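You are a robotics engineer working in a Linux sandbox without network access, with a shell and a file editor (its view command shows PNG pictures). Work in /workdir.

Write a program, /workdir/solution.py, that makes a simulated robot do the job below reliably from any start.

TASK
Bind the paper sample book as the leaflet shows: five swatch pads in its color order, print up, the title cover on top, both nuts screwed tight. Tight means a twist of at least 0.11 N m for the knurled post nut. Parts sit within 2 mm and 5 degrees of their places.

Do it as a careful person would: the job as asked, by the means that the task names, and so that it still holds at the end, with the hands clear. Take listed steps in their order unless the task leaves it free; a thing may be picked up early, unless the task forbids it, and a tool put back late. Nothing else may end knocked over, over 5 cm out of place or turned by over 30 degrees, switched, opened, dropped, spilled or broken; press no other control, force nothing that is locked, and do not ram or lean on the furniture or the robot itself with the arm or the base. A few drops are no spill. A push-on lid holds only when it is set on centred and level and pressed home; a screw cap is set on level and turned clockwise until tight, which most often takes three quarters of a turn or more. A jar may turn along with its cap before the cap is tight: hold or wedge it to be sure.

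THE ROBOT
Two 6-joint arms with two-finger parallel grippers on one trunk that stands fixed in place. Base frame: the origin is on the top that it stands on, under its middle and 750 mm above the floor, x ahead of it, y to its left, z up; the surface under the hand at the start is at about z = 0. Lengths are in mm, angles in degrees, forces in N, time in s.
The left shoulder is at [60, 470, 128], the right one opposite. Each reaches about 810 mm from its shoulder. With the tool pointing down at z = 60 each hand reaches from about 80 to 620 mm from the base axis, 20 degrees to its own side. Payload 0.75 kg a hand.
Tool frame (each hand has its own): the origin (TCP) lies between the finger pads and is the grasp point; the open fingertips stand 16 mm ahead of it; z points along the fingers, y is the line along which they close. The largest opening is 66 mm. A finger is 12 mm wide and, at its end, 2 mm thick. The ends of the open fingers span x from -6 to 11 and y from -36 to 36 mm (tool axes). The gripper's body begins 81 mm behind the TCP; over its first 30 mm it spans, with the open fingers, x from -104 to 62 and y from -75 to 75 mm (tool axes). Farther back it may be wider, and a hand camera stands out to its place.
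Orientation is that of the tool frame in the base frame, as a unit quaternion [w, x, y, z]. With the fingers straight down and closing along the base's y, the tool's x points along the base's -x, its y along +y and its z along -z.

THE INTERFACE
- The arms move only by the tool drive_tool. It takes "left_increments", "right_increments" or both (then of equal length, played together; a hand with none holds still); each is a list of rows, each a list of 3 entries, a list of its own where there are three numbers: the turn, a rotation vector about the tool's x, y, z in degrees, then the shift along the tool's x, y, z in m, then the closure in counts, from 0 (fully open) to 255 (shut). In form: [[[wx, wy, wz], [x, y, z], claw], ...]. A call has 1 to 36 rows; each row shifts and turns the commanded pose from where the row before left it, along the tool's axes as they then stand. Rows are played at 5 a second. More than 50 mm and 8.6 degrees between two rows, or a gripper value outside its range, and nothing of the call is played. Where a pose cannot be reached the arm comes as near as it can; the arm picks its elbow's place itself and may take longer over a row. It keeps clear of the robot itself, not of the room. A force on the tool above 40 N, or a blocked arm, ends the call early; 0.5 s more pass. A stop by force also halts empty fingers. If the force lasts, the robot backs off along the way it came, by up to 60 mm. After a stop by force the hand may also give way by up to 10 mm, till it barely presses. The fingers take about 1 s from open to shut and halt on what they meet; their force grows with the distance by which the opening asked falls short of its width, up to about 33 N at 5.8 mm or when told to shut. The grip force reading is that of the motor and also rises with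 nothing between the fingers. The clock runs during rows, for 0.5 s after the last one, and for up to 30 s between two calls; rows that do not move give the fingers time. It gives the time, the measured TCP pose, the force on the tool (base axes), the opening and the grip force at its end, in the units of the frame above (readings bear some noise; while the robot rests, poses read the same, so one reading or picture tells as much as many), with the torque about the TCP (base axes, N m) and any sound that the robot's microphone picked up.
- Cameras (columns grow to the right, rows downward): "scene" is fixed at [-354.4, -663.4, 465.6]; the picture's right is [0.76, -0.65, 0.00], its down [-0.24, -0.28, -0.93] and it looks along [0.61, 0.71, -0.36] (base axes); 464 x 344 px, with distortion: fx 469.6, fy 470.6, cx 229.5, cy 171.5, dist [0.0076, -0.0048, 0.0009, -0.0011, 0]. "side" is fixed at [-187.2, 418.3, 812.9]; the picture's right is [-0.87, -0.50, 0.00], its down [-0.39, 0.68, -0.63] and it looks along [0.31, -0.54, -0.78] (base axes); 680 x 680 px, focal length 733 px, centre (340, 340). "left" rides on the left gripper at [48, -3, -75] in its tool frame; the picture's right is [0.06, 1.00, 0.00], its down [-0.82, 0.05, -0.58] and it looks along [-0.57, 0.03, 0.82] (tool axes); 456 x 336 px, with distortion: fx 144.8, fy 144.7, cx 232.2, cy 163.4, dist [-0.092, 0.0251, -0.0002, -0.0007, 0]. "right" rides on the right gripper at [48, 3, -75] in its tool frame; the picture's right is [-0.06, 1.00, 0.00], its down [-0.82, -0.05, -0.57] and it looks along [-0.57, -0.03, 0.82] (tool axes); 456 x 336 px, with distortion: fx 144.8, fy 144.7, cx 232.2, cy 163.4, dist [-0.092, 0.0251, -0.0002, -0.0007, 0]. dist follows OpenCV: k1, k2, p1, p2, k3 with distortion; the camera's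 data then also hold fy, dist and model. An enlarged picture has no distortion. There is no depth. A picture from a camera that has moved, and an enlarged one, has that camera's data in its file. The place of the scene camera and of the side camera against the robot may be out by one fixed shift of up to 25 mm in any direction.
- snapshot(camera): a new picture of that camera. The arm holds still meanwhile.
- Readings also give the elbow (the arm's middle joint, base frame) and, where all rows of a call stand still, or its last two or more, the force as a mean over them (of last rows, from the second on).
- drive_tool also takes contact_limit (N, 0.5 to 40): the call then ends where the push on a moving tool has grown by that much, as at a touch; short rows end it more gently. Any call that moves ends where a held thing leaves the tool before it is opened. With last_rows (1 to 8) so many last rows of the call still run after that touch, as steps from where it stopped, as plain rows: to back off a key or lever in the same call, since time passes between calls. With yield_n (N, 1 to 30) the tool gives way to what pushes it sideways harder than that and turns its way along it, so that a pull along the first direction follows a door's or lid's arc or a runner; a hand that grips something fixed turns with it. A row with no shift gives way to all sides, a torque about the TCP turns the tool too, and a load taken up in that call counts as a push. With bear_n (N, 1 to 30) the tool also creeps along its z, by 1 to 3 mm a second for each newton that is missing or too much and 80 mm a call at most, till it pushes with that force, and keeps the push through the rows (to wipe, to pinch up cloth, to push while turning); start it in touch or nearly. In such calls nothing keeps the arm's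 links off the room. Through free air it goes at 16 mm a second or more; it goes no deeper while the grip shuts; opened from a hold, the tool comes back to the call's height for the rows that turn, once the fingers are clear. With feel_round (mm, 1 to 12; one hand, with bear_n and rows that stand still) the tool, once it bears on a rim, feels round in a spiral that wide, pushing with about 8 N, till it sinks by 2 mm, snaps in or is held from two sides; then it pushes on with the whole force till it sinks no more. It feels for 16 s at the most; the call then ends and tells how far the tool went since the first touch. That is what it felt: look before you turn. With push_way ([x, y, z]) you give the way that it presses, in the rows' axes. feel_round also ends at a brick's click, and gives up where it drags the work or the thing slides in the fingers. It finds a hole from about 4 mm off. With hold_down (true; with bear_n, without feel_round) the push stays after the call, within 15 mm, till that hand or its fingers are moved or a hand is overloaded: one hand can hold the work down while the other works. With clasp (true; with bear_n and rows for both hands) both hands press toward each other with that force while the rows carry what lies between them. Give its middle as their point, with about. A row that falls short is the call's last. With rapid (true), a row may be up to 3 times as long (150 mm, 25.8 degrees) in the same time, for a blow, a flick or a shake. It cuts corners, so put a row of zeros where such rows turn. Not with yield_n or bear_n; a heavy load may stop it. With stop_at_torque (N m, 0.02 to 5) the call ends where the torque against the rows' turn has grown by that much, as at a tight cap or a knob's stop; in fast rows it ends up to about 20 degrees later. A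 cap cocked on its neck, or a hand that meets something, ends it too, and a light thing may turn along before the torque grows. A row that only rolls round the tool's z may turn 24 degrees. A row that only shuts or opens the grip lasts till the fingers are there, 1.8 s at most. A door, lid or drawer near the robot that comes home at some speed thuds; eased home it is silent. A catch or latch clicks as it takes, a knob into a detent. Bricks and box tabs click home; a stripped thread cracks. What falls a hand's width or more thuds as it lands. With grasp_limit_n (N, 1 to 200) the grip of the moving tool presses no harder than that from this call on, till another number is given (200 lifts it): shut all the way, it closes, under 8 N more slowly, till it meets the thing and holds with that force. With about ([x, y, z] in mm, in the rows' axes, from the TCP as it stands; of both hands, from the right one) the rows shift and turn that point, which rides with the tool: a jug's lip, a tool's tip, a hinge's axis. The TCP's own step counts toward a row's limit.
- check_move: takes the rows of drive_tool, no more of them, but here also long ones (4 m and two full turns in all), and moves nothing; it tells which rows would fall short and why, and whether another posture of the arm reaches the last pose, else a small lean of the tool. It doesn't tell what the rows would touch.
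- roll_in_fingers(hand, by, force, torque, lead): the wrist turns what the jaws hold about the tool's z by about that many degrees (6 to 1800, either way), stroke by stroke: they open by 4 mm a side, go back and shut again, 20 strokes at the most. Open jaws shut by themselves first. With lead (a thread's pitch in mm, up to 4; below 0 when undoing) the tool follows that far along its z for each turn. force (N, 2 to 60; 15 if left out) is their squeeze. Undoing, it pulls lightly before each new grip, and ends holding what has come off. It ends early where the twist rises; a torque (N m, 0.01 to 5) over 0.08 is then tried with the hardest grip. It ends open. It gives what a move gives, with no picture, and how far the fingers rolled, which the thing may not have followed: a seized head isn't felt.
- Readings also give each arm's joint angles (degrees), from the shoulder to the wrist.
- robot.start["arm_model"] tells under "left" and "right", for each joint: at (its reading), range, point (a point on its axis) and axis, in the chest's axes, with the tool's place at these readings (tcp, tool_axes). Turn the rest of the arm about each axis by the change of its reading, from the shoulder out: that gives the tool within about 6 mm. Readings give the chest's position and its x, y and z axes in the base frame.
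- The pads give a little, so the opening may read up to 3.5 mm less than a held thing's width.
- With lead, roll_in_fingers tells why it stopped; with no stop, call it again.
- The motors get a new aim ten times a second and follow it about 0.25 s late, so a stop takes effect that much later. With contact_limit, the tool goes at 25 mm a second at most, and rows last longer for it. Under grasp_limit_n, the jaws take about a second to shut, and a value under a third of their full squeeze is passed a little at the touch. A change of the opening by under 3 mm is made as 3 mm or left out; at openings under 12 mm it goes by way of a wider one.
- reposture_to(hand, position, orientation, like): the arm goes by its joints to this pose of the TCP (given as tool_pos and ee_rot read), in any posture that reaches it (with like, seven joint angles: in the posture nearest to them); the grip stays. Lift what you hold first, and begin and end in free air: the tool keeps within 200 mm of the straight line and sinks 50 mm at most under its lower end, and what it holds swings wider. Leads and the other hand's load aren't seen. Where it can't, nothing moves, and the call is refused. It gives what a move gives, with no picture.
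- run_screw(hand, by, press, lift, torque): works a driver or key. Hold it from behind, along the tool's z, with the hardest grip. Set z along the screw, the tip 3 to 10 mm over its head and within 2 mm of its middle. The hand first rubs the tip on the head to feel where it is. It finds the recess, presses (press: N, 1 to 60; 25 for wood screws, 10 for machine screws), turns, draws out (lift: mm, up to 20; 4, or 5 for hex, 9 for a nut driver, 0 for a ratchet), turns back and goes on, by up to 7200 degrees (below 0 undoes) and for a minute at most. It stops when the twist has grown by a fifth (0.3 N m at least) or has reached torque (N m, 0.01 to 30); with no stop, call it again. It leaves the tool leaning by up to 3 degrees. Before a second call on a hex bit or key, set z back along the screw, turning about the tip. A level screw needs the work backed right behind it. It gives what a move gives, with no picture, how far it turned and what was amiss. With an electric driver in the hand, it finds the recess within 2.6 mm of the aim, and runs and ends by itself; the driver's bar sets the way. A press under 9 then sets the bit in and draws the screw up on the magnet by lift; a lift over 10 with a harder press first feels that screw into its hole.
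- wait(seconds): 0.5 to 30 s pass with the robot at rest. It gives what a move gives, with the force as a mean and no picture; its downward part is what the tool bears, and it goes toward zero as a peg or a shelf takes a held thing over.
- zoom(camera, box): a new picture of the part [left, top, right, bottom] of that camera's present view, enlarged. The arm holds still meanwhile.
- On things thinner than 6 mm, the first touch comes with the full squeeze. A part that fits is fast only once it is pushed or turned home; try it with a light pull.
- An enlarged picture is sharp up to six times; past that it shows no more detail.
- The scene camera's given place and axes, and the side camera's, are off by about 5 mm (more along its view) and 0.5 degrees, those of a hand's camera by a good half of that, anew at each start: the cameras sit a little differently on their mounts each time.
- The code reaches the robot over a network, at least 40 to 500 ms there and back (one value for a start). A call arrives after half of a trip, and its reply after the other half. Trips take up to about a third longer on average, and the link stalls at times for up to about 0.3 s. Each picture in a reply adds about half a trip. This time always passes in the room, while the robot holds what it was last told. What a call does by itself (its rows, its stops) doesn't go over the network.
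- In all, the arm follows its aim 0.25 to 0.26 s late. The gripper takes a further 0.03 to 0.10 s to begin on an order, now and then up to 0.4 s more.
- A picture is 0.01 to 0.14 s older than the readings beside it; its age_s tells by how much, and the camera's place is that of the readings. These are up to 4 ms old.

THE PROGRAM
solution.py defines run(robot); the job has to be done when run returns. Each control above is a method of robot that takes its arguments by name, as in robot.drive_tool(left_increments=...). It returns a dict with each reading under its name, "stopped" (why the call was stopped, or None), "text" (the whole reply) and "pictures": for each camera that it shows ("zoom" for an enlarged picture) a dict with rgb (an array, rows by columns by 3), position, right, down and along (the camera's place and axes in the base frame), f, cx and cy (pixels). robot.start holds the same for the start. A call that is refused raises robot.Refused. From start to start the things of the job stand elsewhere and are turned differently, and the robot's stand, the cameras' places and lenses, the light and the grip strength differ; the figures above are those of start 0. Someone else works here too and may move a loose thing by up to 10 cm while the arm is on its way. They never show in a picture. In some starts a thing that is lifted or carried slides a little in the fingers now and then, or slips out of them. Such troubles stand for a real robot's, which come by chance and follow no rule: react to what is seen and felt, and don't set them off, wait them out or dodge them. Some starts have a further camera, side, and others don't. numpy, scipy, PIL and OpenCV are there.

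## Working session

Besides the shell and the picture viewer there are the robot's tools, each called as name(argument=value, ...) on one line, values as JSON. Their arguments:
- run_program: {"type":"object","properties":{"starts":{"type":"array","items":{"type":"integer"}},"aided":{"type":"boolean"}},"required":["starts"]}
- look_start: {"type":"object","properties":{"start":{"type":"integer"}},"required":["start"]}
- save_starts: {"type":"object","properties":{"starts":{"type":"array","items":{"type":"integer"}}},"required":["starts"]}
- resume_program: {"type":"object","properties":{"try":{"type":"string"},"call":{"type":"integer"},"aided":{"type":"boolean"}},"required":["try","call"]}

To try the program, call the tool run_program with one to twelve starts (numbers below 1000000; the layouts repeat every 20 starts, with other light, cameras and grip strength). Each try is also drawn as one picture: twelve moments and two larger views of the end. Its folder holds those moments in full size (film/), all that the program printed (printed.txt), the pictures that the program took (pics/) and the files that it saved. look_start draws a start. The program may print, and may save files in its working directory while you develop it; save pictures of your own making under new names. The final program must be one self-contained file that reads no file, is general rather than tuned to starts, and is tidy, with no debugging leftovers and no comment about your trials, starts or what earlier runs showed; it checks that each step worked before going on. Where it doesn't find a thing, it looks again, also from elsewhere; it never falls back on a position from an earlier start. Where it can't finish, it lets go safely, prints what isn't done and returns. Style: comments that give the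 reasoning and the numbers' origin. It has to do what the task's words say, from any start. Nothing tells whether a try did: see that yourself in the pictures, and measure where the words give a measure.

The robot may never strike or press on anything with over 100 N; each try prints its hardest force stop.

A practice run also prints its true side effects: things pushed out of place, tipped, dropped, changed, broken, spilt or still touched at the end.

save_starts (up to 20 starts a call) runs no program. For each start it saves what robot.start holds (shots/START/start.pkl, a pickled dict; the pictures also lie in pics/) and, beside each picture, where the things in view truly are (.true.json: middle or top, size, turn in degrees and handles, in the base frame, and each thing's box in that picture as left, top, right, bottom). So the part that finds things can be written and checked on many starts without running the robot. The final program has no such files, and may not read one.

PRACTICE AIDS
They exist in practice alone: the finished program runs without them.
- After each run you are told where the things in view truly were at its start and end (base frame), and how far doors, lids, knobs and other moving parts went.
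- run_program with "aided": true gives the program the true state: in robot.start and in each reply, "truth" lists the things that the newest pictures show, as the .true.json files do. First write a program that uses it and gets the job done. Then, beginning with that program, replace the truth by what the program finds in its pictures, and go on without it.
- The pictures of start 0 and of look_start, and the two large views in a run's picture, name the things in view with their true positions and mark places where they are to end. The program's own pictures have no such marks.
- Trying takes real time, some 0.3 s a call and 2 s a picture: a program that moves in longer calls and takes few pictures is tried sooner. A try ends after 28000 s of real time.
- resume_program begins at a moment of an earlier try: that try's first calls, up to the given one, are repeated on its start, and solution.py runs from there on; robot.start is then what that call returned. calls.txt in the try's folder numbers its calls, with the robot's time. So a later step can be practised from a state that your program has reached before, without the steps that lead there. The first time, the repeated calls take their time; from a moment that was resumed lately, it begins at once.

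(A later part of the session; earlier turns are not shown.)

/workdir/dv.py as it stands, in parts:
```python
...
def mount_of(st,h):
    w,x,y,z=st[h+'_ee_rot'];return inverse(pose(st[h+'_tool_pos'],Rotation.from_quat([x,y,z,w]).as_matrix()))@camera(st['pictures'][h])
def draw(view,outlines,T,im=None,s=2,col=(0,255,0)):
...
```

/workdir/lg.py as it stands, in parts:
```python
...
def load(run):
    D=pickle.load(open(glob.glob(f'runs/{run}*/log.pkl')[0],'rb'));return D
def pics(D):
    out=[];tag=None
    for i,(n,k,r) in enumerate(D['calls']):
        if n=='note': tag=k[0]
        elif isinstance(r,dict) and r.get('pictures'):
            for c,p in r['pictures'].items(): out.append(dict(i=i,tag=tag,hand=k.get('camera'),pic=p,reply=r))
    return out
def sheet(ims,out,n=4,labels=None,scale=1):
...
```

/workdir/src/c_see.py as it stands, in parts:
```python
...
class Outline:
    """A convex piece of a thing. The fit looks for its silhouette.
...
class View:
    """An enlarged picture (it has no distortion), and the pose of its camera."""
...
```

```bash
cd /workdir && ls && ls src runs && cat src/a_geom.py src/b_arm.py
```

```text
c1.py
dv.py
explib.py
f1.py
f2.py
kin0.py
lg.py
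m1.py
m2.pkl
m2.py
m3.npy
m3.py
m4.py
mont.py
pics
runs
shots
solution.py
src
start0
summ.py
v
vis0.py
runs:
002_start5
003_start12
004_start0
005_start0
006_start0
007_start6
008_start101
008_start105
008_start107
008_start110
008_start111
008_start112
008_start116
008_start117

src:
a_geom.py
b_arm.py
c_see.py
dev.py
x1.py
import cv2
import numpy as np
from scipy.optimize import least_squares
from scipy.spatial.transform import Rotation


# ---------------------------------------------------------------- poses (4 x 4 matrices; mm and degrees)

def pose(position=(0, 0, 0), turn=(0, 0, 0)):
    """A pose from a position and a rotation vector (or a rotation matrix)."""
    T = np.eye(4)
    T[:3, :3] = turn if np.ndim(turn) == 2 else Rotation.from_rotvec(turn, degrees=True).as_matrix()
    T[:3, 3] = position
    return T


def inverse(T):
    return pose(-T[:3, :3].T @ T[:3, 3], T[:3, :3].T)


def apply(T, points):
    return np.asarray(points, float) @ T[:3, :3].T + T[:3, 3]


def turn_of(T):
    return Rotation.from_matrix(T[:3, :3]).as_rotvec(degrees=True)


def difference(A, B):
    """Shift and turn that lead from pose B to pose A, in the axes that both are given in."""
    return np.r_[A[:3, 3] - B[:3, 3], turn_of(A @ inverse(B))]


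def heading(T):
    return np.degrees(np.arctan2(T[1, 0], T[0, 0]))


def lean(T):
    """Angle between a thing's z axis and the vertical."""
    return np.degrees(np.arccos(np.clip(T[2, 2], -1, 1)))


def raised(T, height):
    return pose((0, 0, height)) @ T


def pointing_down(position, yaw, tilt=0):
    """Tool pose with its x axis (the camera's side) toward yaw; a tilt above 0 lifts that side."""
    return pose(position, (0, 0, yaw)) @ pose(turn=(180, 0, 0)) @ pose(turn=(0, tilt, 0))


def unit(v):
    return v / np.linalg.norm(v, axis=-1, keepdims=True)


class Trouble(Exception):
    """A step did not work; the caller may try it another way."""


# ---------------------------------------------------------------- one arm

class Arm:
    """Moves one arm. All poses here are as its motors read them.

    Each joint trails its command by a friction band, and breaks loose in jumps of 0.2 to 0.6 degrees
    (1 to 3 mm at the tool). So the command is set ahead of the goal by the lag that the joint showed
    last, and exact places are reached with a short run-up, on which the joints slide instead of jump.
    """

    JOINTS = [0, 1, 3, 4, 5, 6]                             # the third of the seven readings is no joint
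    BAND = np.array([0.16, 1.15, 0.4, 0.12, 0.22, 0.2])     # half the friction band, measured (degrees)
    SAG = np.array([0, -1.3, -0.3, 0, 0, 0])                # the band's middle, from the arm's weight
    RUN_UP = np.array([0.8, 3.4, 1.8, 1.3, -1.6, 1.5])      # wider than the bands; signs as in a descent
    EASE = [1, 1, 0.75, 0.5, 0.3, 0.12, 0, 0]               # a run-up, row by row
    OPENING = 66.0

    def __init__(self, robot, hand):
        self.robot, self.hand = robot, hand
        model = robot.start["arm_model"][hand]
        chest = np.array(robot.start["chest position"])
        self.zero = np.array(model["at"])[self.JOINTS]
        self.limits = np.array(model["range"])[self.JOINTS]
        self.points = np.array(model["point"])[self.JOINTS] + chest
        self.axes = unit(np.array(model["axis"])[self.JOINTS])
        self.tool = pose(np.array(model["tcp"]) + chest,
                         Rotation.from_matrix(np.array(model["tool_axes"]).T).as_matrix())
        self.shoulder = self.points[1]
        self.side = np.sign(self.shoulder[1])
        self.claw = 0
        self.read(robot.start)
        self.aim = self.q.copy()            # the joints' command, as far as it is known
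        self.middle = np.zeros(6)           # command minus reading in the middle of the friction band
        self.band = self.BAND.copy()

    def read(self, reply):
        w, x, y, z = reply[self.hand + "_ee_rot"]
        self.at = pose(reply[self.hand + "_tool_pos"], Rotation.from_quat([x, y, z, w]).as_matrix())
        # The joint readings have only 0.1 degrees (0.9 mm at the tool), the tool's place is finer.
        self.q = self.solve(self.at, np.array(reply[self.hand + "_joint angles"])[self.JOINTS])
        self.width = reply[self.hand + "_gripper_width"]
        self.force = np.array(reply[self.hand + "_wrist_force"])
        self.reply = reply

    def chain(self, q):
        """The tool's pose at these joint angles, and how it changes for a degree of each joint."""
        T, axes, points = np.eye(4), [], []
        turns = Rotation.from_rotvec(self.axes * (q - self.zero)[:, None], degrees=True).as_matrix()
        for axis, point, R in zip(self.axes, self.points, turns):
            axes.append(T[:3, :3] @ axis)
            points.append(apply(T, point))
            T = T @ pose(point - R @ point, R)
        T = T @ self.tool
        return T, np.vstack([np.radians(np.cross(axes, T[:3, 3] - points)).T, np.transpose(axes)])

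    def forward(self, q):
        return self.chain(q)[0]

    def solve(self, T, q):
        q = np.array(q, float)
        for _ in range(60):
            now, J = self.chain(q)
            miss = difference(T, now)
            if np.abs(miss).max() < 1e-3:
                break
            step = np.linalg.solve(J.T @ J + 1e-4 * np.eye(6), J.T @ miss)
            q += step / max(1, np.abs(step).max() / 20)
        return q

    def joints_for(self, T):
        """Joint angles for a pose, elbow up, or None if it is out of reach.

        The margins leave room for the friction bands, and keep the elbow off its stretched place."""
        toward = T[:3, 3] - self.shoulder
        swing = -self.side * np.degrees(np.arctan2(toward[1], toward[0]))
        q = np.array([swing, 15, 80, 0, 80, 0])
        q[5] = (turn_of(inverse(self.forward(q)) @ T)[2]) * np.sign(self.axes[5] @ self.tool[:3, 2])
        q = self.solve(T, q)
        q[5] = (q[5] + 180) % 360 - 180
        margin = np.array([4, 4, 14, 4, 4, 4])
        inside = np.all((q > self.limits[:, 0] + margin) & (q < self.limits[:, 1] - margin))
        return q if inside and np.abs(difference(T, self.forward(q))).max() < 0.1 else None

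    def reaches(self, *poses):
        return all(self.joints_for(T) is not None for T in poses)

    def rows(self, poses):
        """The rows that take the command through these poses."""
        rows, last = [], self.forward(self.aim)
        for T in poses:
            step = inverse(last) @ T
            rows.append([turn_of(step).tolist(), (step[:3, 3] / 1000).tolist(), int(self.claw)])
            last = T
        return rows

    def play(self, path, **options):
        """Sends a list of joint commands. Returns why the call was stopped, or None."""
        for first in range(0, len(path), 36):
            part = path[first:first + 36]
            rows = self.rows([self.forward(q) for q in part])
            self.read(self.robot.drive_tool(**{self.hand + "_increments": rows}, **options))
            self.aim = part[-1].copy()
            if self.reply["stopped"]:
                self.lose_aim()
                return self.reply["stopped"]
        return None

    def lose_aim(self):
        """After a move that the robot ended or made by itself the command is near the reading."""
        self.aim = self.q.copy()
        self.middle = self.SAG.copy()

    def line(self, goal, step):
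        """Joint angles along the straight way from here to a pose, starting and ending gently."""
        end = self.joints_for(goal)
        if end is None:
            raise Trouble("the %s arm cannot reach %s" % (self.hand, np.round(goal[:3, 3])))
        turn = max(np.abs(end - self.q)[3:].max(), np.linalg.norm(difference(goal, self.at)[3:]))
        count = int(np.ceil(max(np.linalg.norm(goal[:3, 3] - self.at[:3, 3]) / step, turn / 6.5))) + 2
        speed = np.minimum(np.minimum(np.arange(count) + 1, count - np.arange(count)), 2)
        path = []
        for part in np.cumsum(speed) / speed.sum():
            between = self.q + part * (end - self.q)
            T = self.forward(between)
            T[:3, 3] = self.at[:3, 3] + part * (goal[:3, 3] - self.at[:3, 3])
            path.append(self.solve(T, between))
        return path

    def follow(self, path, **options):
        """Drives along joint angles, each joint's command ahead by its lag; then learns the lags anew."""
        commands, start, last = [], self.q.copy(), self.q
        way = np.clip((self.aim - self.q - self.middle) / self.band, -1, 1)
        for q in path:
            way = np.clip(way + (q - last) / 0.1, -1, 1)
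            commands.append(q + self.middle + way * self.band)
            last = q
        stopped = self.play(commands + commands[-1:], **options)
        if not stopped:
            sliding = (np.abs(way) == 1) & ((self.q - start) * way > 0.5)
            self.middle[sliding] = (self.aim - self.q - way * self.band)[sliding]
        return stopped

    def move(self, goal, step=35, **options):
        return self.follow(self.line(goal, step), **options)

    def run_up(self, goal, joints):
        """Backs the chosen joints off and slides them to their goal; the others rest mid-band."""
        ahead = np.sign(self.RUN_UP) * self.band
        end = np.where(joints, goal + ahead, self.q) + self.middle
        stopped = self.play([end - joints * self.RUN_UP * part for part in self.EASE])
        if stopped:
            raise Trouble("the %s arm was stopped: %s" % (self.hand, stopped))
        return np.where(joints, goal - self.q, 0)

    def land(self, goal, tolerance=1.0):
        """Comes to a pose from above, to the tolerance where 4 tries will do."""
        q = self.solve(goal, self.q)
        for gain in (1, 0.7, 0.5, 0.5):
            self.middle += gain * self.run_up(q, np.ones(6, bool))
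            miss = difference(goal, self.at)
            if np.linalg.norm(miss[:2]) < tolerance and abs(miss[2]) < 1.5 * tolerance:
                break

    def grip(self, width, force=None):
        """Sets the opening, or shuts (width 0) with that force."""
        self.claw = round(255 * (1 - width / self.OPENING))
        self.play([self.aim] * 3, **({"grasp_limit_n": force} if force else {}))
```

```bash
cd /workdir && cat src/c_see.py src/dev.py src/x1.py lg.py dv.py f2.py
```

```text
# ---------------------------------------------------------------- the things (sizes in mm, measured in enlarged pictures)

# Colours as (log red/green, log green/blue): shade leaves these alone, a colour cast shifts them by 0.13 at most.
COLOURS = {
    "purple": (0.30, -0.40), "red": (0.83, 0.08), "green": (-0.27, 0.41), "yellow": (0.16, 0.83),
    "orange": (0.50, 0.66), "white": (0.01, 0.02), "navy": (-0.14, -0.22), "wood": (0.45, 0.24),
    "board": (0.17, 0.24), "table": (0.08, 0.40), "sunlit table": (0.22, 0.46),
}
PAD_COLOURS = ["purple", "red", "green", "yellow", "orange", "white"]

BOARD_TOP = 12.0        # above the table
BATTEN_TOP = 20.0       # where the pads and the title cover lie at first
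BACK_TOP = 15.0
POST_TOP = 65.0
PAD = (146.0, 50.0, 8.0)
COVER = (150.0, 54.0, 3.0)
HOLES = np.array([[48.0, 16.0, 0.0], [-48.0, 16.0, 0.0]])   # from the middle of the printed face; posts alike
HOLE_RADIUS, POST_RADIUS = 2.9, 2.5
NUT_RADIUS, NUT_HEIGHT = 9.0, 14.0
FINGERTIP = 16.0        # ahead of the TCP


def circle(radius, centre=(0, 0, 0), count=24):
    a = np.arange(count) * 2 * np.pi / count
    return np.c_[radius * np.cos(a), radius * np.sin(a), np.zeros(count)] + centre


def slab(size, rounding=3.0, top=(0, 0, 0)):
    """Corner points of a plate with rounded corners, from the middle of its top face."""
    arcs = circle(rounding, count=12) @ pose(turn=(0, 0, 15))[:3, :3]
    face = arcs + np.sign(arcs) * [size[0] / 2 - rounding, size[1] / 2 - rounding, 0] + top
    return np.vstack([face, face - [0, 0, size[2]]])


def rod(radius, bottom, top):
    return np.vstack([circle(radius, bottom), circle(radius, top)])


class Outline:
    """A convex piece of a thing. The fit looks for its silhouette.

    kind: "solid" has the colour inside, "hole" has it outside, "edge" is any sharp step."""

    def __init__(self, corners, colour=None, kind="solid", spacing=4.0):
        self.corners, self.colour, self.kind, self.spacing = np.asarray(corners, float), colour, kind, spacing

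    def samples(self, view, T):
        """Points on the silhouette (in the thing's frame), and the outward normals in the picture."""
        pixels = view.project(apply(T, self.corners))
        hull = cv2.convexHull(pixels.astype(np.float32), returnPoints=False)[:, 0]
        a, b = hull, np.roll(hull, -1)
        along = pixels[b] - pixels[a]
        ends = np.cumsum(np.linalg.norm(along, axis=1))
        count = int(np.clip(ends[-1] / self.spacing, 10, 240))
        way = (np.arange(count) + 0.5) * ends[-1] / count
        k = np.searchsorted(ends, way)
        part = 1 - (ends[k] - way) / np.linalg.norm(along[k], axis=1)
        points = self.corners[a[k]] + part[:, None] * (self.corners[b[k]] - self.corners[a[k]])
        return points, unit(along[k])[:, ::-1] * [1, -1]


class Part:
    """A swatch pad or a cover. Its frame: the middle of the printed face, x along it, y toward the holes."""

    def __init__(self, name, colour, size):
        self.name, self.colour, self.size, self.thickness = name, colour, size, size[2]
        self.body = [Outline(slab(size), colour)]
        self.holes = [Outline(circle(HOLE_RADIUS, hole), colour, "hole", 2.0) for hole in HOLES]


# ---------------------------------------------------------------- pictures

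class View:
    """An enlarged picture (it has no distortion), and the pose of its camera."""

    def __init__(self, picture, camera):
        self.camera, self.f, self.centre = camera, picture["f"], np.array([picture["cx"], picture["cy"]])
        self.rgb = cv2.GaussianBlur(picture["rgb"].astype(np.float32), (0, 0), 0.7)
        self.shape = self.rgb.shape[:2]
        logs = np.log(cv2.GaussianBlur(self.rgb, (0, 0), 0.7) + 8)      # + 8 quiets the grain in the dark
        self.tint = logs[..., :2] - logs[..., 1:]
        self.distance = {name: np.linalg.norm(self.tint - np.float32(tint), axis=2) for name, tint in COLOURS.items()}
        self.hidden = np.zeros(self.shape, np.uint8)
        self.known = {}

    def project(self, points):
        seen = apply(inverse(self.camera), points)
        return self.f * seen[..., :2] / np.maximum(seen[..., 2:], 1) + self.centre

    def on_plane(self, pixels, plane):
        """Where the rays through these pixels meet the x-y plane of a pose, in that pose's frame."""
        camera = inverse(plane) @ self.camera
        flat = (np.asarray(pixels, float) - self.centre) / self.f
        rays = np.concatenate([flat, np.ones_like(flat[..., :1])], axis=-1) @ camera[:3, :3].T
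        return camera[:3, 3] - rays * camera[2, 3] / np.minimum(rays[..., 2:], -0.05)

    def hide(self, points):
        hull = cv2.convexHull(np.clip(self.project(points), -5000, 5000).astype(np.int32))
        cv2.fillConvexPoly(self.hidden, hull, 1)

    def pick(self, image, pixels):
        x, y = np.moveaxis(np.asarray(pixels, np.float32).reshape(len(pixels), -1, 2), -1, 0)
        values = cv2.remap(image, x, y, cv2.INTER_LINEAR, borderMode=cv2.BORDER_REPLICATE)
        return values.reshape(np.shape(pixels)[:-1] + image.shape[2:])

    def shows(self, pixels, margin=3):
        inside = np.all((pixels > margin) & (pixels < np.array(self.shape[::-1]) - 1 - margin), axis=-1)
        return inside & (self.pick(self.hidden, pixels) == 0)

    def likeness(self, colour):
        """From 0 to 1 for each pixel: whether this is the nearest of the known colours."""
        if colour not in self.known:
            if colour == "black":
                lead = 0.3 * np.log(0.5 * np.median(self.rgb) / (self.rgb.max(axis=2) + 1))
            elif colour == "brass":         # like the yellow paper, but redder, and paler in its gleam
                lead = np.minimum(self.tint[..., 1] - 0.57, 0.5 * self.tint[..., 1] + 0.05 - self.tint[..., 0])
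            else:
                lead = np.min([d for name, d in self.distance.items() if name != colour], 0) - self.distance[colour]
            self.known[colour] = (0.5 + 0.5 * np.tanh(lead / 0.08)).astype(np.float32)
        return self.known[colour]

    def blobs(self, colour, least):
        """The outlines (pixels) of the patches of one colour, largest first."""
        mask = ((self.likeness(colour) > 0.5) & (self.hidden == 0)).astype(np.uint8)
        mask = cv2.morphologyEx(mask, cv2.MORPH_OPEN, np.ones((3, 3), np.uint8))
        found = cv2.findContours(mask, cv2.RETR_EXTERNAL, cv2.CHAIN_APPROX_NONE)[0]
        return [c[:, 0] for c in sorted(found, key=cv2.contourArea, reverse=True) if cv2.contourArea(c) > least]


def find_edges(view, outline, T, reach):
    """Searches so many pixels to either side of a silhouette for the thing's real edge.

    Gives the points that are in view, their normals, the pixels of the edge, and how plain it is."""
    points, normals = outline.samples(view, T)
    pixels = view.project(apply(T, points))
    seen = view.shows(pixels)
    points, normals, pixels = points[seen], normals[seen], pixels[seen]
    if not len(points):
        return points, normals, pixels, np.zeros(0)
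    steps = np.arange(-reach - 3, reach + 3.1, 0.5)
    line = pixels[:, None] + steps[:, None] * normals[:, None]
    aside = normals[:, None, ::-1] * [1, -1]
    rgb = sum(view.pick(view.rgb, line + k * aside) for k in (-1, 0, 1)) / 3
    inner, outer = rgb[:, 4:-8], rgb[:, 8:-4]
    jump = np.linalg.norm(outer - inner, axis=2)
    score = jump / (np.linalg.norm(outer + inner, axis=2) / 2 + 40)
    if outline.kind == "hole":
        score *= inner.sum(axis=2) < outer.sum(axis=2)
    if outline.kind != "edge":
        like = view.pick(view.likeness(outline.colour), line)
        score *= like[:, 12:] if outline.kind == "hole" else like[:, :-12] * (1 - 0.85 * like[:, 12:])
    score *= view.shows(line[:, 6:-6], 1) * np.exp(-0.5 * (steps[6:-6] / reach) ** 2)
    rows, best = np.arange(len(points)), score.argmax(axis=1)
    strength = score[rows, best]
    for _ in range(3):      # the colour tells which edge it is, the steepest place tells where exactly
        best = np.clip(best, 1, jump.shape[1] - 2)
        best += np.argmax([jump[rows, best + k] for k in (-1, 0, 1)], axis=0) - 1
    best = np.clip(best, 1, jump.shape[1] - 2)
    a, b, c = (jump[rows, best + k] for k in (-1, 0, 1))
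    offset = steps[6:-6][best] + np.clip(0.25 * (a - c) / np.minimum(a - 2 * b + c, -1e-6), -0.5, 0.5)
    return points, normals, pixels + offset[:, None] * normals, np.clip(strength / 0.05 - 0.4, 0, 1)


class Fit:
    """The pose at which a thing's outlines lie on the edges in a picture.

    slack: how far the guess may be off, as (mm along x, y, z, degrees about them) in the thing's frame.
    share: the part of the visible outline that has an edge within 1.2 pixels; count: so many points."""

    def __init__(self, view, outlines, guess, slack, reaches=(20, 12, 7, 4, 2.5, 2.5)):
        self.T, self.share, self.count = guess, 0.0, 0
        x, slack = np.zeros(6), np.asarray(slack, float)
        for reach in reaches:
            points, normals, edges, plain = map(np.concatenate, zip(*(find_edges(view, o, self.T, reach) for o in outlines)))
            if plain.sum() < 6:
                self.share, self.count = 0.0, 0
                return

            def misses(x):
                return ((view.project(apply(guess @ pose(x[:3], x[3:]), points)) - edges) * normals).sum(axis=1)

            scale = max(reach / 4, 0.5)
            miss = misses(x)
            J = np.transpose([(misses(x + 1e-3 * e) - miss) / 1e-3 for e in np.eye(6)])
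            for soft in (3, 2, 1, 1):       # stray edges count less and less
                weight = plain / (1 + (miss / (soft * scale)) ** 2) ** 2 / (2 * scale) ** 2
                x = x - np.linalg.solve(J.T @ (J * weight[:, None]) + np.diag(slack ** -2.0),
                                        J.T @ (weight * miss) + x / slack ** 2)
                miss = misses(x)
            self.T = guess @ pose(x[:3], x[3:])
            self.count = int(np.sum((np.abs(miss) < 1.2) & (plain > 0.2)))
            self.share = self.count / len(points)


def share_on_edges(view, outlines, T, within=1.5):
    """How much of these outlines is seen where this pose puts them (0 if they are out of view)."""
    points, normals, edges, plain = map(np.concatenate, zip(*(find_edges(view, o, T, 3) for o in outlines)))
    if len(points) < 6:
        return 0.0
    return np.mean((np.linalg.norm(view.project(apply(T, points)) - edges, axis=1) < within) & (plain > 0.2))


def patches(view, colour, height, least=40):
    """For each patch of a colour, taken to lie level at that height: its pose, length, width, and area."""
    level, found = pose((0, 0, height)), []
    for blob in view.blobs(colour, least):
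        flat = view.on_plane(blob, level)[:, :2].astype(np.float32)
        middle, (a, b), angle = cv2.minAreaRect(flat)
        T = pose((*middle, height), (0, 0, angle if a > b else angle + 90))
        found.append((T, max(a, b), min(a, b), cv2.contourArea(flat)))
    return found


import pickle as _pickle
class _Log:
    def __init__(s, robot):
        s._r = robot; s.start = robot.start; s.Refused = robot.Refused; s.calls = []
    def __getattr__(s, name):
        def call(**k):
            try:
                r = getattr(s._r, name)(**k)
            except s.Refused as e:
                s.calls.append((name, k, str(e))); raise
            s.calls.append((name, k, r)); return r
        return call
    def note(s, *a): s.calls.append(('note', a, None))
_run = run
def run(robot):
    log = _Log(robot)
    try:
        _run(log)
    finally:
        _pickle.dump(dict(start=robot.start, calls=log.calls), open('log.pkl', 'wb'))

def run(robot):
    A={h:Arm(robot,h) for h in('left','right')}
    truth={}
    for t in robot.start['truth']: truth.setdefault(t['name'],[]).append(t)
    c=np.array(truth['back cover'][0]['centre'])
    def go(a,T):
        s=a.move(T)
        if s: print(a.hand,np.round(T[:3,3]),s)
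    def zoom(a,box,tag): robot.note(tag); robot.zoom(camera=a.hand,box=box)
    def snap(a,tag): robot.note(tag); robot.snapshot(camera=a.hand)
    for a in A.values(): go(a,pointing_down([270,a.side*220,230],a.side*90))
    for h,a in A.items():
        s=a.side
        snap(a,'outer')
        for name in (('purple','red','green') if s>0 else ('yellow','orange','white')):
            t=truth[name+' swatch pad'][0]
            go(a,pointing_down(np.array(t['centre'])+[0,0,66],93 if s>0 else -87)); zoom(a,[85,0,380,216],name)
        go(a,pointing_down([270,s*180,210],s*90))
        go(a,pointing_down([240,s*0,210],s*90)); snap(a,'inner')
        T=pointing_down([c[0],c[1],90],-87 if s<0 else 93)
        go(a,raised(T,30)); a.land(T); zoom(a,[85,0,380,216],'stack')
        go(a,raised(T,40))
        T=pointing_down(np.array(truth['title cover'][0]['centre'])+[0,0,70],-87 if s<0 else 93)
        if np.linalg.norm(T[:2,3]-a.shoulder[:2])<560 and a.reaches(raised(T,30)):
            go(a,raised(T,30)); go(a,T); zoom(a,[85,0,380,216],'cover'); go(a,raised(T,30))
        if s<0:
            go(a,pointing_down([170,-60,200],180)); zoom(a,[90,0,374,208],'nuts')
            for n in truth.get('knurled post nut',[]):
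                T=pointing_down(np.array(n['centre'])+[0,0,50],183)
                if not a.reaches(T,raised(T,70)): print('far');continue
                go(a,raised(T,70)); go(a,T); snap(a,'nutwide'); zoom(a,[170,70,294,160],'nut'); go(a,raised(T,70))
        go(a,pointing_down([240,s*200,240],180))
        go(a,pointing_down([270,s*150,260],180-s*22,-70)); zoom(a,[100,0,364,194],'leaf'); zoom(a,[160,90,304,196],'fingers')
        go(a,pointing_down([250,s*300,230],180))
import pickle,glob,numpy as np,cv2
def load(run):
    D=pickle.load(open(glob.glob(f'runs/{run}*/log.pkl')[0],'rb'));return D
def pics(D):
    out=[];tag=None
    for i,(n,k,r) in enumerate(D['calls']):
        if n=='note': tag=k[0]
        elif isinstance(r,dict) and r.get('pictures'):
            for c,p in r['pictures'].items(): out.append(dict(i=i,tag=tag,hand=k.get('camera'),pic=p,reply=r))
    return out
def sheet(ims,out,n=4,labels=None,scale=1):
    ims=[cv2.resize(i,None,fx=scale,fy=scale,interpolation=cv2.INTER_AREA if scale<1 else cv2.INTER_CUBIC) if scale!=1 else i for i in ims]
    H=max(i.shape[0] for i in ims);W=max(i.shape[1] for i in ims)
    M=np.zeros((H*((len(ims)+n-1)//n),W*min(n,len(ims)),3),np.uint8)
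    for k,i in enumerate(ims):
        y,x=H*(k//n),W*(k%n);M[y:y+i.shape[0],x:x+i.shape[1]]=i
        if labels: cv2.putText(M,str(labels[k]),(x+3,y+12),0,.42,(255,0,255),1,cv2.LINE_AA)
    cv2.imwrite(out,M[...,::-1],[cv2.IMWRITE_JPEG_QUALITY,92])
from lg import *
import os
np.set_printoptions(suppress=True,precision=2,linewidth=200)
for f in ('a_geom','b_arm','c_see'): exec(open(f'src/{f}.py').read())
def camera(p): return pose(p['position'],Rotation.from_matrix(np.array([p['right'],p['down'],p['along']]).T).as_matrix())
class FakeRobot:
    def __init__(s,start): s.start=start
def mount_of(st,h):
    w,x,y,z=st[h+'_ee_rot'];return inverse(pose(st[h+'_tool_pos'],Rotation.from_quat([x,y,z,w]).as_matrix()))@camera(st['pictures'][h])
def draw(view,outlines,T,im=None,s=2,col=(0,255,0)):
    if im is None:
        im=cv2.resize(view.rgb.astype(np.uint8),None,fx=s,fy=s,interpolation=cv2.INTER_CUBIC)
        m=cv2.resize(view.hidden,None,fx=s,fy=s,interpolation=cv2.INTER_NEAREST)>0;im[m]=im[m]//2+np.uint8([0,40,60])
    for o in outlines:
        p,n=o.samples(view,T)
        for u in view.project(apply(T,p)):
            if abs(u).max()<3000: cv2.circle(im,tuple(np.round(((u+.5)*s-.5)*8).astype(int).tolist()),6,col,-1,cv2.LINE_AA,3)
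    return im
STARTS=(101,105,107,110,111,112,116,117)
from dv import *
# finger silhouettes: lines in each picture -> corner rays in the tool frame
rows=[]
for s in STARTS:
    D=load('008_start%d'%s)
    for h in('left','right'):
        M=mount_of(D['start'],h);acc=[]
        for p in pics(D):
            if p['hand']!=h or p['tag'] not in('stack','green','yellow','red','white'): continue
            v=View(p['pic'],M);out=[]
            for sg in(-1,1):
                # three lines per finger, each fitted as a thin free piece
                C=np.array([[6,33*sg,16],[-6,33*sg,16],[-24,33*sg,-20],[22,52*sg,-20],[6,35*sg,16],[-24,52*sg,-20]],float)
                o=Outline(C,'black',spacing=2)
                T=Fit(v,[o],np.eye(4),[3,3,3,.5,.5,.5],(16,10,6)).T
                pts,nrm,edges,pl=find_edges(v,o,T,8)
                tip=(pts[:,2]>15.9)&(abs(pts[:,0])<4.5);inner=(pts[:,0]<-7)&(pts[:,2]>-12)&(abs(pts[:,1])<34);top=(pts[:,0]>7)&(pts[:,2]>-12)
                L=[]
                for m in(top,tip,inner):
                    m=m&(pl>.5)
                    if m.sum()<4: break
                    a=cv2.fitLine(edges[m].astype(np.float32),cv2.DIST_WELSCH,1,.01,.01).ravel();L.append(np.cross([a[2],a[3],1],[a[2]+a[0],a[3]+a[1],1]))
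                if len(L)<3: out=None;break
                c1=np.cross(L[0],L[1]);c1=c1[:2]/c1[2];c2=np.cross(L[1],L[2]);c2=c2[:2]/c2[2]
                d0=unit(np.array([L[0][1],-L[0][0]]));d0*=np.sign(d0[0]*sg);d2=unit(np.array([L[2][1],-L[2][0]]));d2*=np.sign(d2[1])
                U=np.array([c1,c2,c1+70*d0,c2+70*d2]);r=np.c_[(U-v.centre)/v.f,np.ones(4)]@M[:3,:3].T
                o_=M[:3,3];P1=o_+r[0]*(16-o_[2])/r[0,2];P2=o_+r[1]*(16-o_[2])/r[1,2]
                P4=o_+r[3]*(P2[1]-o_[1])/r[3,1]; P3=o_+r[2]*(-6-o_[2])/r[2,2]
                out.append(np.r_[P1[:2],P2[:2],P3[:2]-P1[:2],(P4-P2)[[0,2]]])
            if out: acc.append(out)
        a=np.median(acc,0);rows.append(a);print(s,h[0],M[:3,3],a[0,:4],a[1,:4],'sd',np.std(acc,0)[:,:4].mean().round(2),len(acc))
rows=np.array(rows);print(rows.mean(0));print(rows.std(0));print(rows[0::2].mean(0));print(rows[1::2].mean(0))
```

```bash
cd /workdir && cat > t1.py <<'E'
from dv import *
D=load('008_start105')
P=pics(D)
sheet([p['pic']['rgb'] for p in P],'v/t1.jpg',4,[p['hand'][0]+' '+p['tag'] for p in P])
E
python3 t1.py; ls runs/008_start105 shots/5; cat shots/5/pics/*scene.true.json | head -c 2500
```

```text
runs/008_start105:
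calls.txt
film
film.png
log.pkl
pics
printed.txt
solution.py

shots/5:
pics
start.pkl
{"time_s": 0.0, "things": [{"name": "purple swatch pad", "centre": [322.0, 190.0, 24.0], "size": [146.0, 50.0, 8.0], "yaw": -87.0, "tilt": 0, "foot_top_z": [20.0, 28.0], "box": [159, 213, 211, 287]}, {"name": "green swatch pad", "centre": [152.0, 181.0, 24.0], "size": [146.0, 50.0, 8.0], "yaw": -87.0, "tilt": 0, "foot_top_z": [20.0, 28.0], "box": [262, 197, 327, 264]}, {"name": "yellow swatch pad", "centre": [178.0, -269.0, 24.0], "size": [146.0, 50.0, 8.0], "yaw": -87.0, "tilt": 0, "foot_top_z": [20.0, 28.0], "box": [205, 94, 240, 125]}, {"name": "orange swatch pad", "centre": [348.0, -259.0, 24.0], "size": [146.0, 50.0, 8.0], "yaw": 93.0, "tilt": 0, "foot_top_z": [20.0, 28.0], "box": [134, 101, 164, 134]}, {"name": "red swatch pad", "centre": [237.0, 186.0, 24.0], "size": [146.0, 50.0, 8.0], "yaw": 93.0, "tilt": 0, "foot_top_z": [20.0, 28.0], "box": [212, 204, 271, 276]}, {"name": "title cover", "centre": [335.0, -34.0, 21.0], "size": [150.0, 54.0, 3.0], "yaw": -87.0, "tilt": 0, "foot_top_z": [20.0, 23.0], "box": [144, 148, 183, 194]}, {"name": "knurled post nut", "centre": [58.0, -139.0, 7.0], "size": [18.0, 18.0, 14.0], "yaw": 139.0, "tilt": 0, "foot_top_z": [0.0, 14.0], "box": [283, 132, 292, 141]}, {"name": "knurled post nut", "centre": [133.0, -164.0, 19.0], "size": [18.0, 18.0, 14.0], "yaw": -37.0, "tilt": 0, "foot_top_z": [12.0, 26.0], "box": [247, 125, 255, 134]}, {"name": "white swatch pad", "centre": [263.0, -264.0, 24.0], "size": [146.0, 50.0, 8.0], "yaw": -87.0, "tilt": 0, "foot_top_z": [20.0, 28.0], "box": [170, 98, 203, 129]}, {"name": "leaflet", "centre": [518.0, 11.0, 133.0], "size": [420.0, 193.0, 265.0], "yaw": -90.0, "tilt": 0, "foot_top_z": [0.0, 265.0], "box": [-9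, 19, 116, 286]}, {"name": "sample book board", "centre": [250.0, -39.0, 10.0], "size": [700.0, 260.0, 20.0], "yaw": -87.0, "tilt": 0, "foot_top_z": [0.0, 20.0], "box": [125, 91, 355, 329]}, {"name": "back cover", "centre": [225.0, -40.0, 38.0], "size": [150.0, 54.0, 54.0], "yaw": -87.0, "tilt": 0, "foot_top_z": [12.0, 65.0], "box": [198, 130, 243, 187]}]}
```

View /workdir/v/t1.jpg

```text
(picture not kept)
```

View /workdir/start0/pics/000_side.png

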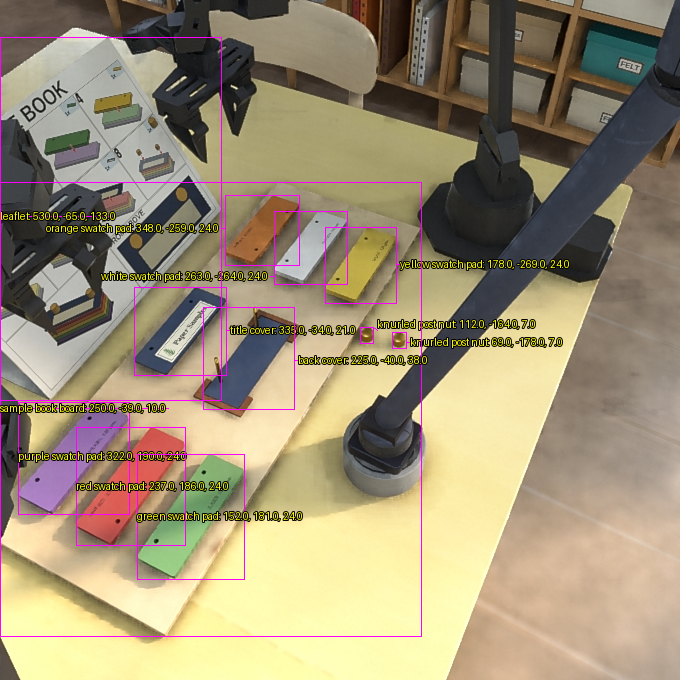

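```bash
cd /workdir && cat > t2.py <<'E'
from dv import *
ims=[];L=[]
for s in (101,105,107,116):
    D=load('008_start%d'%s)
    for h in('left','right'):
        M=mount_of(D['start'],h)
        p=[p for p in pics(D) if p['hand']==h and p['tag']=='stack'][0]
        v=View(p['pic'],M)
        O=[Outline(np.array([[10,33*sg,16],[-2,33*sg,16],[-24,33*sg,-20],[22,52*sg,-20],[6,35*sg,16],[-24,52*sg,-20]],float),'black',spacing=4) for sg in(-1,1)]
        im=draw(v,O,np.eye(4))
        im=np.clip((im/255.)**.6*255,0,255).astype(np.uint8)
        ims.append(im[330:]);L.append(f'{s}{h}')
sheet(ims,'v/t1.jpg',2,L)
E
python3 t2.py
```

```text
(no output)
```

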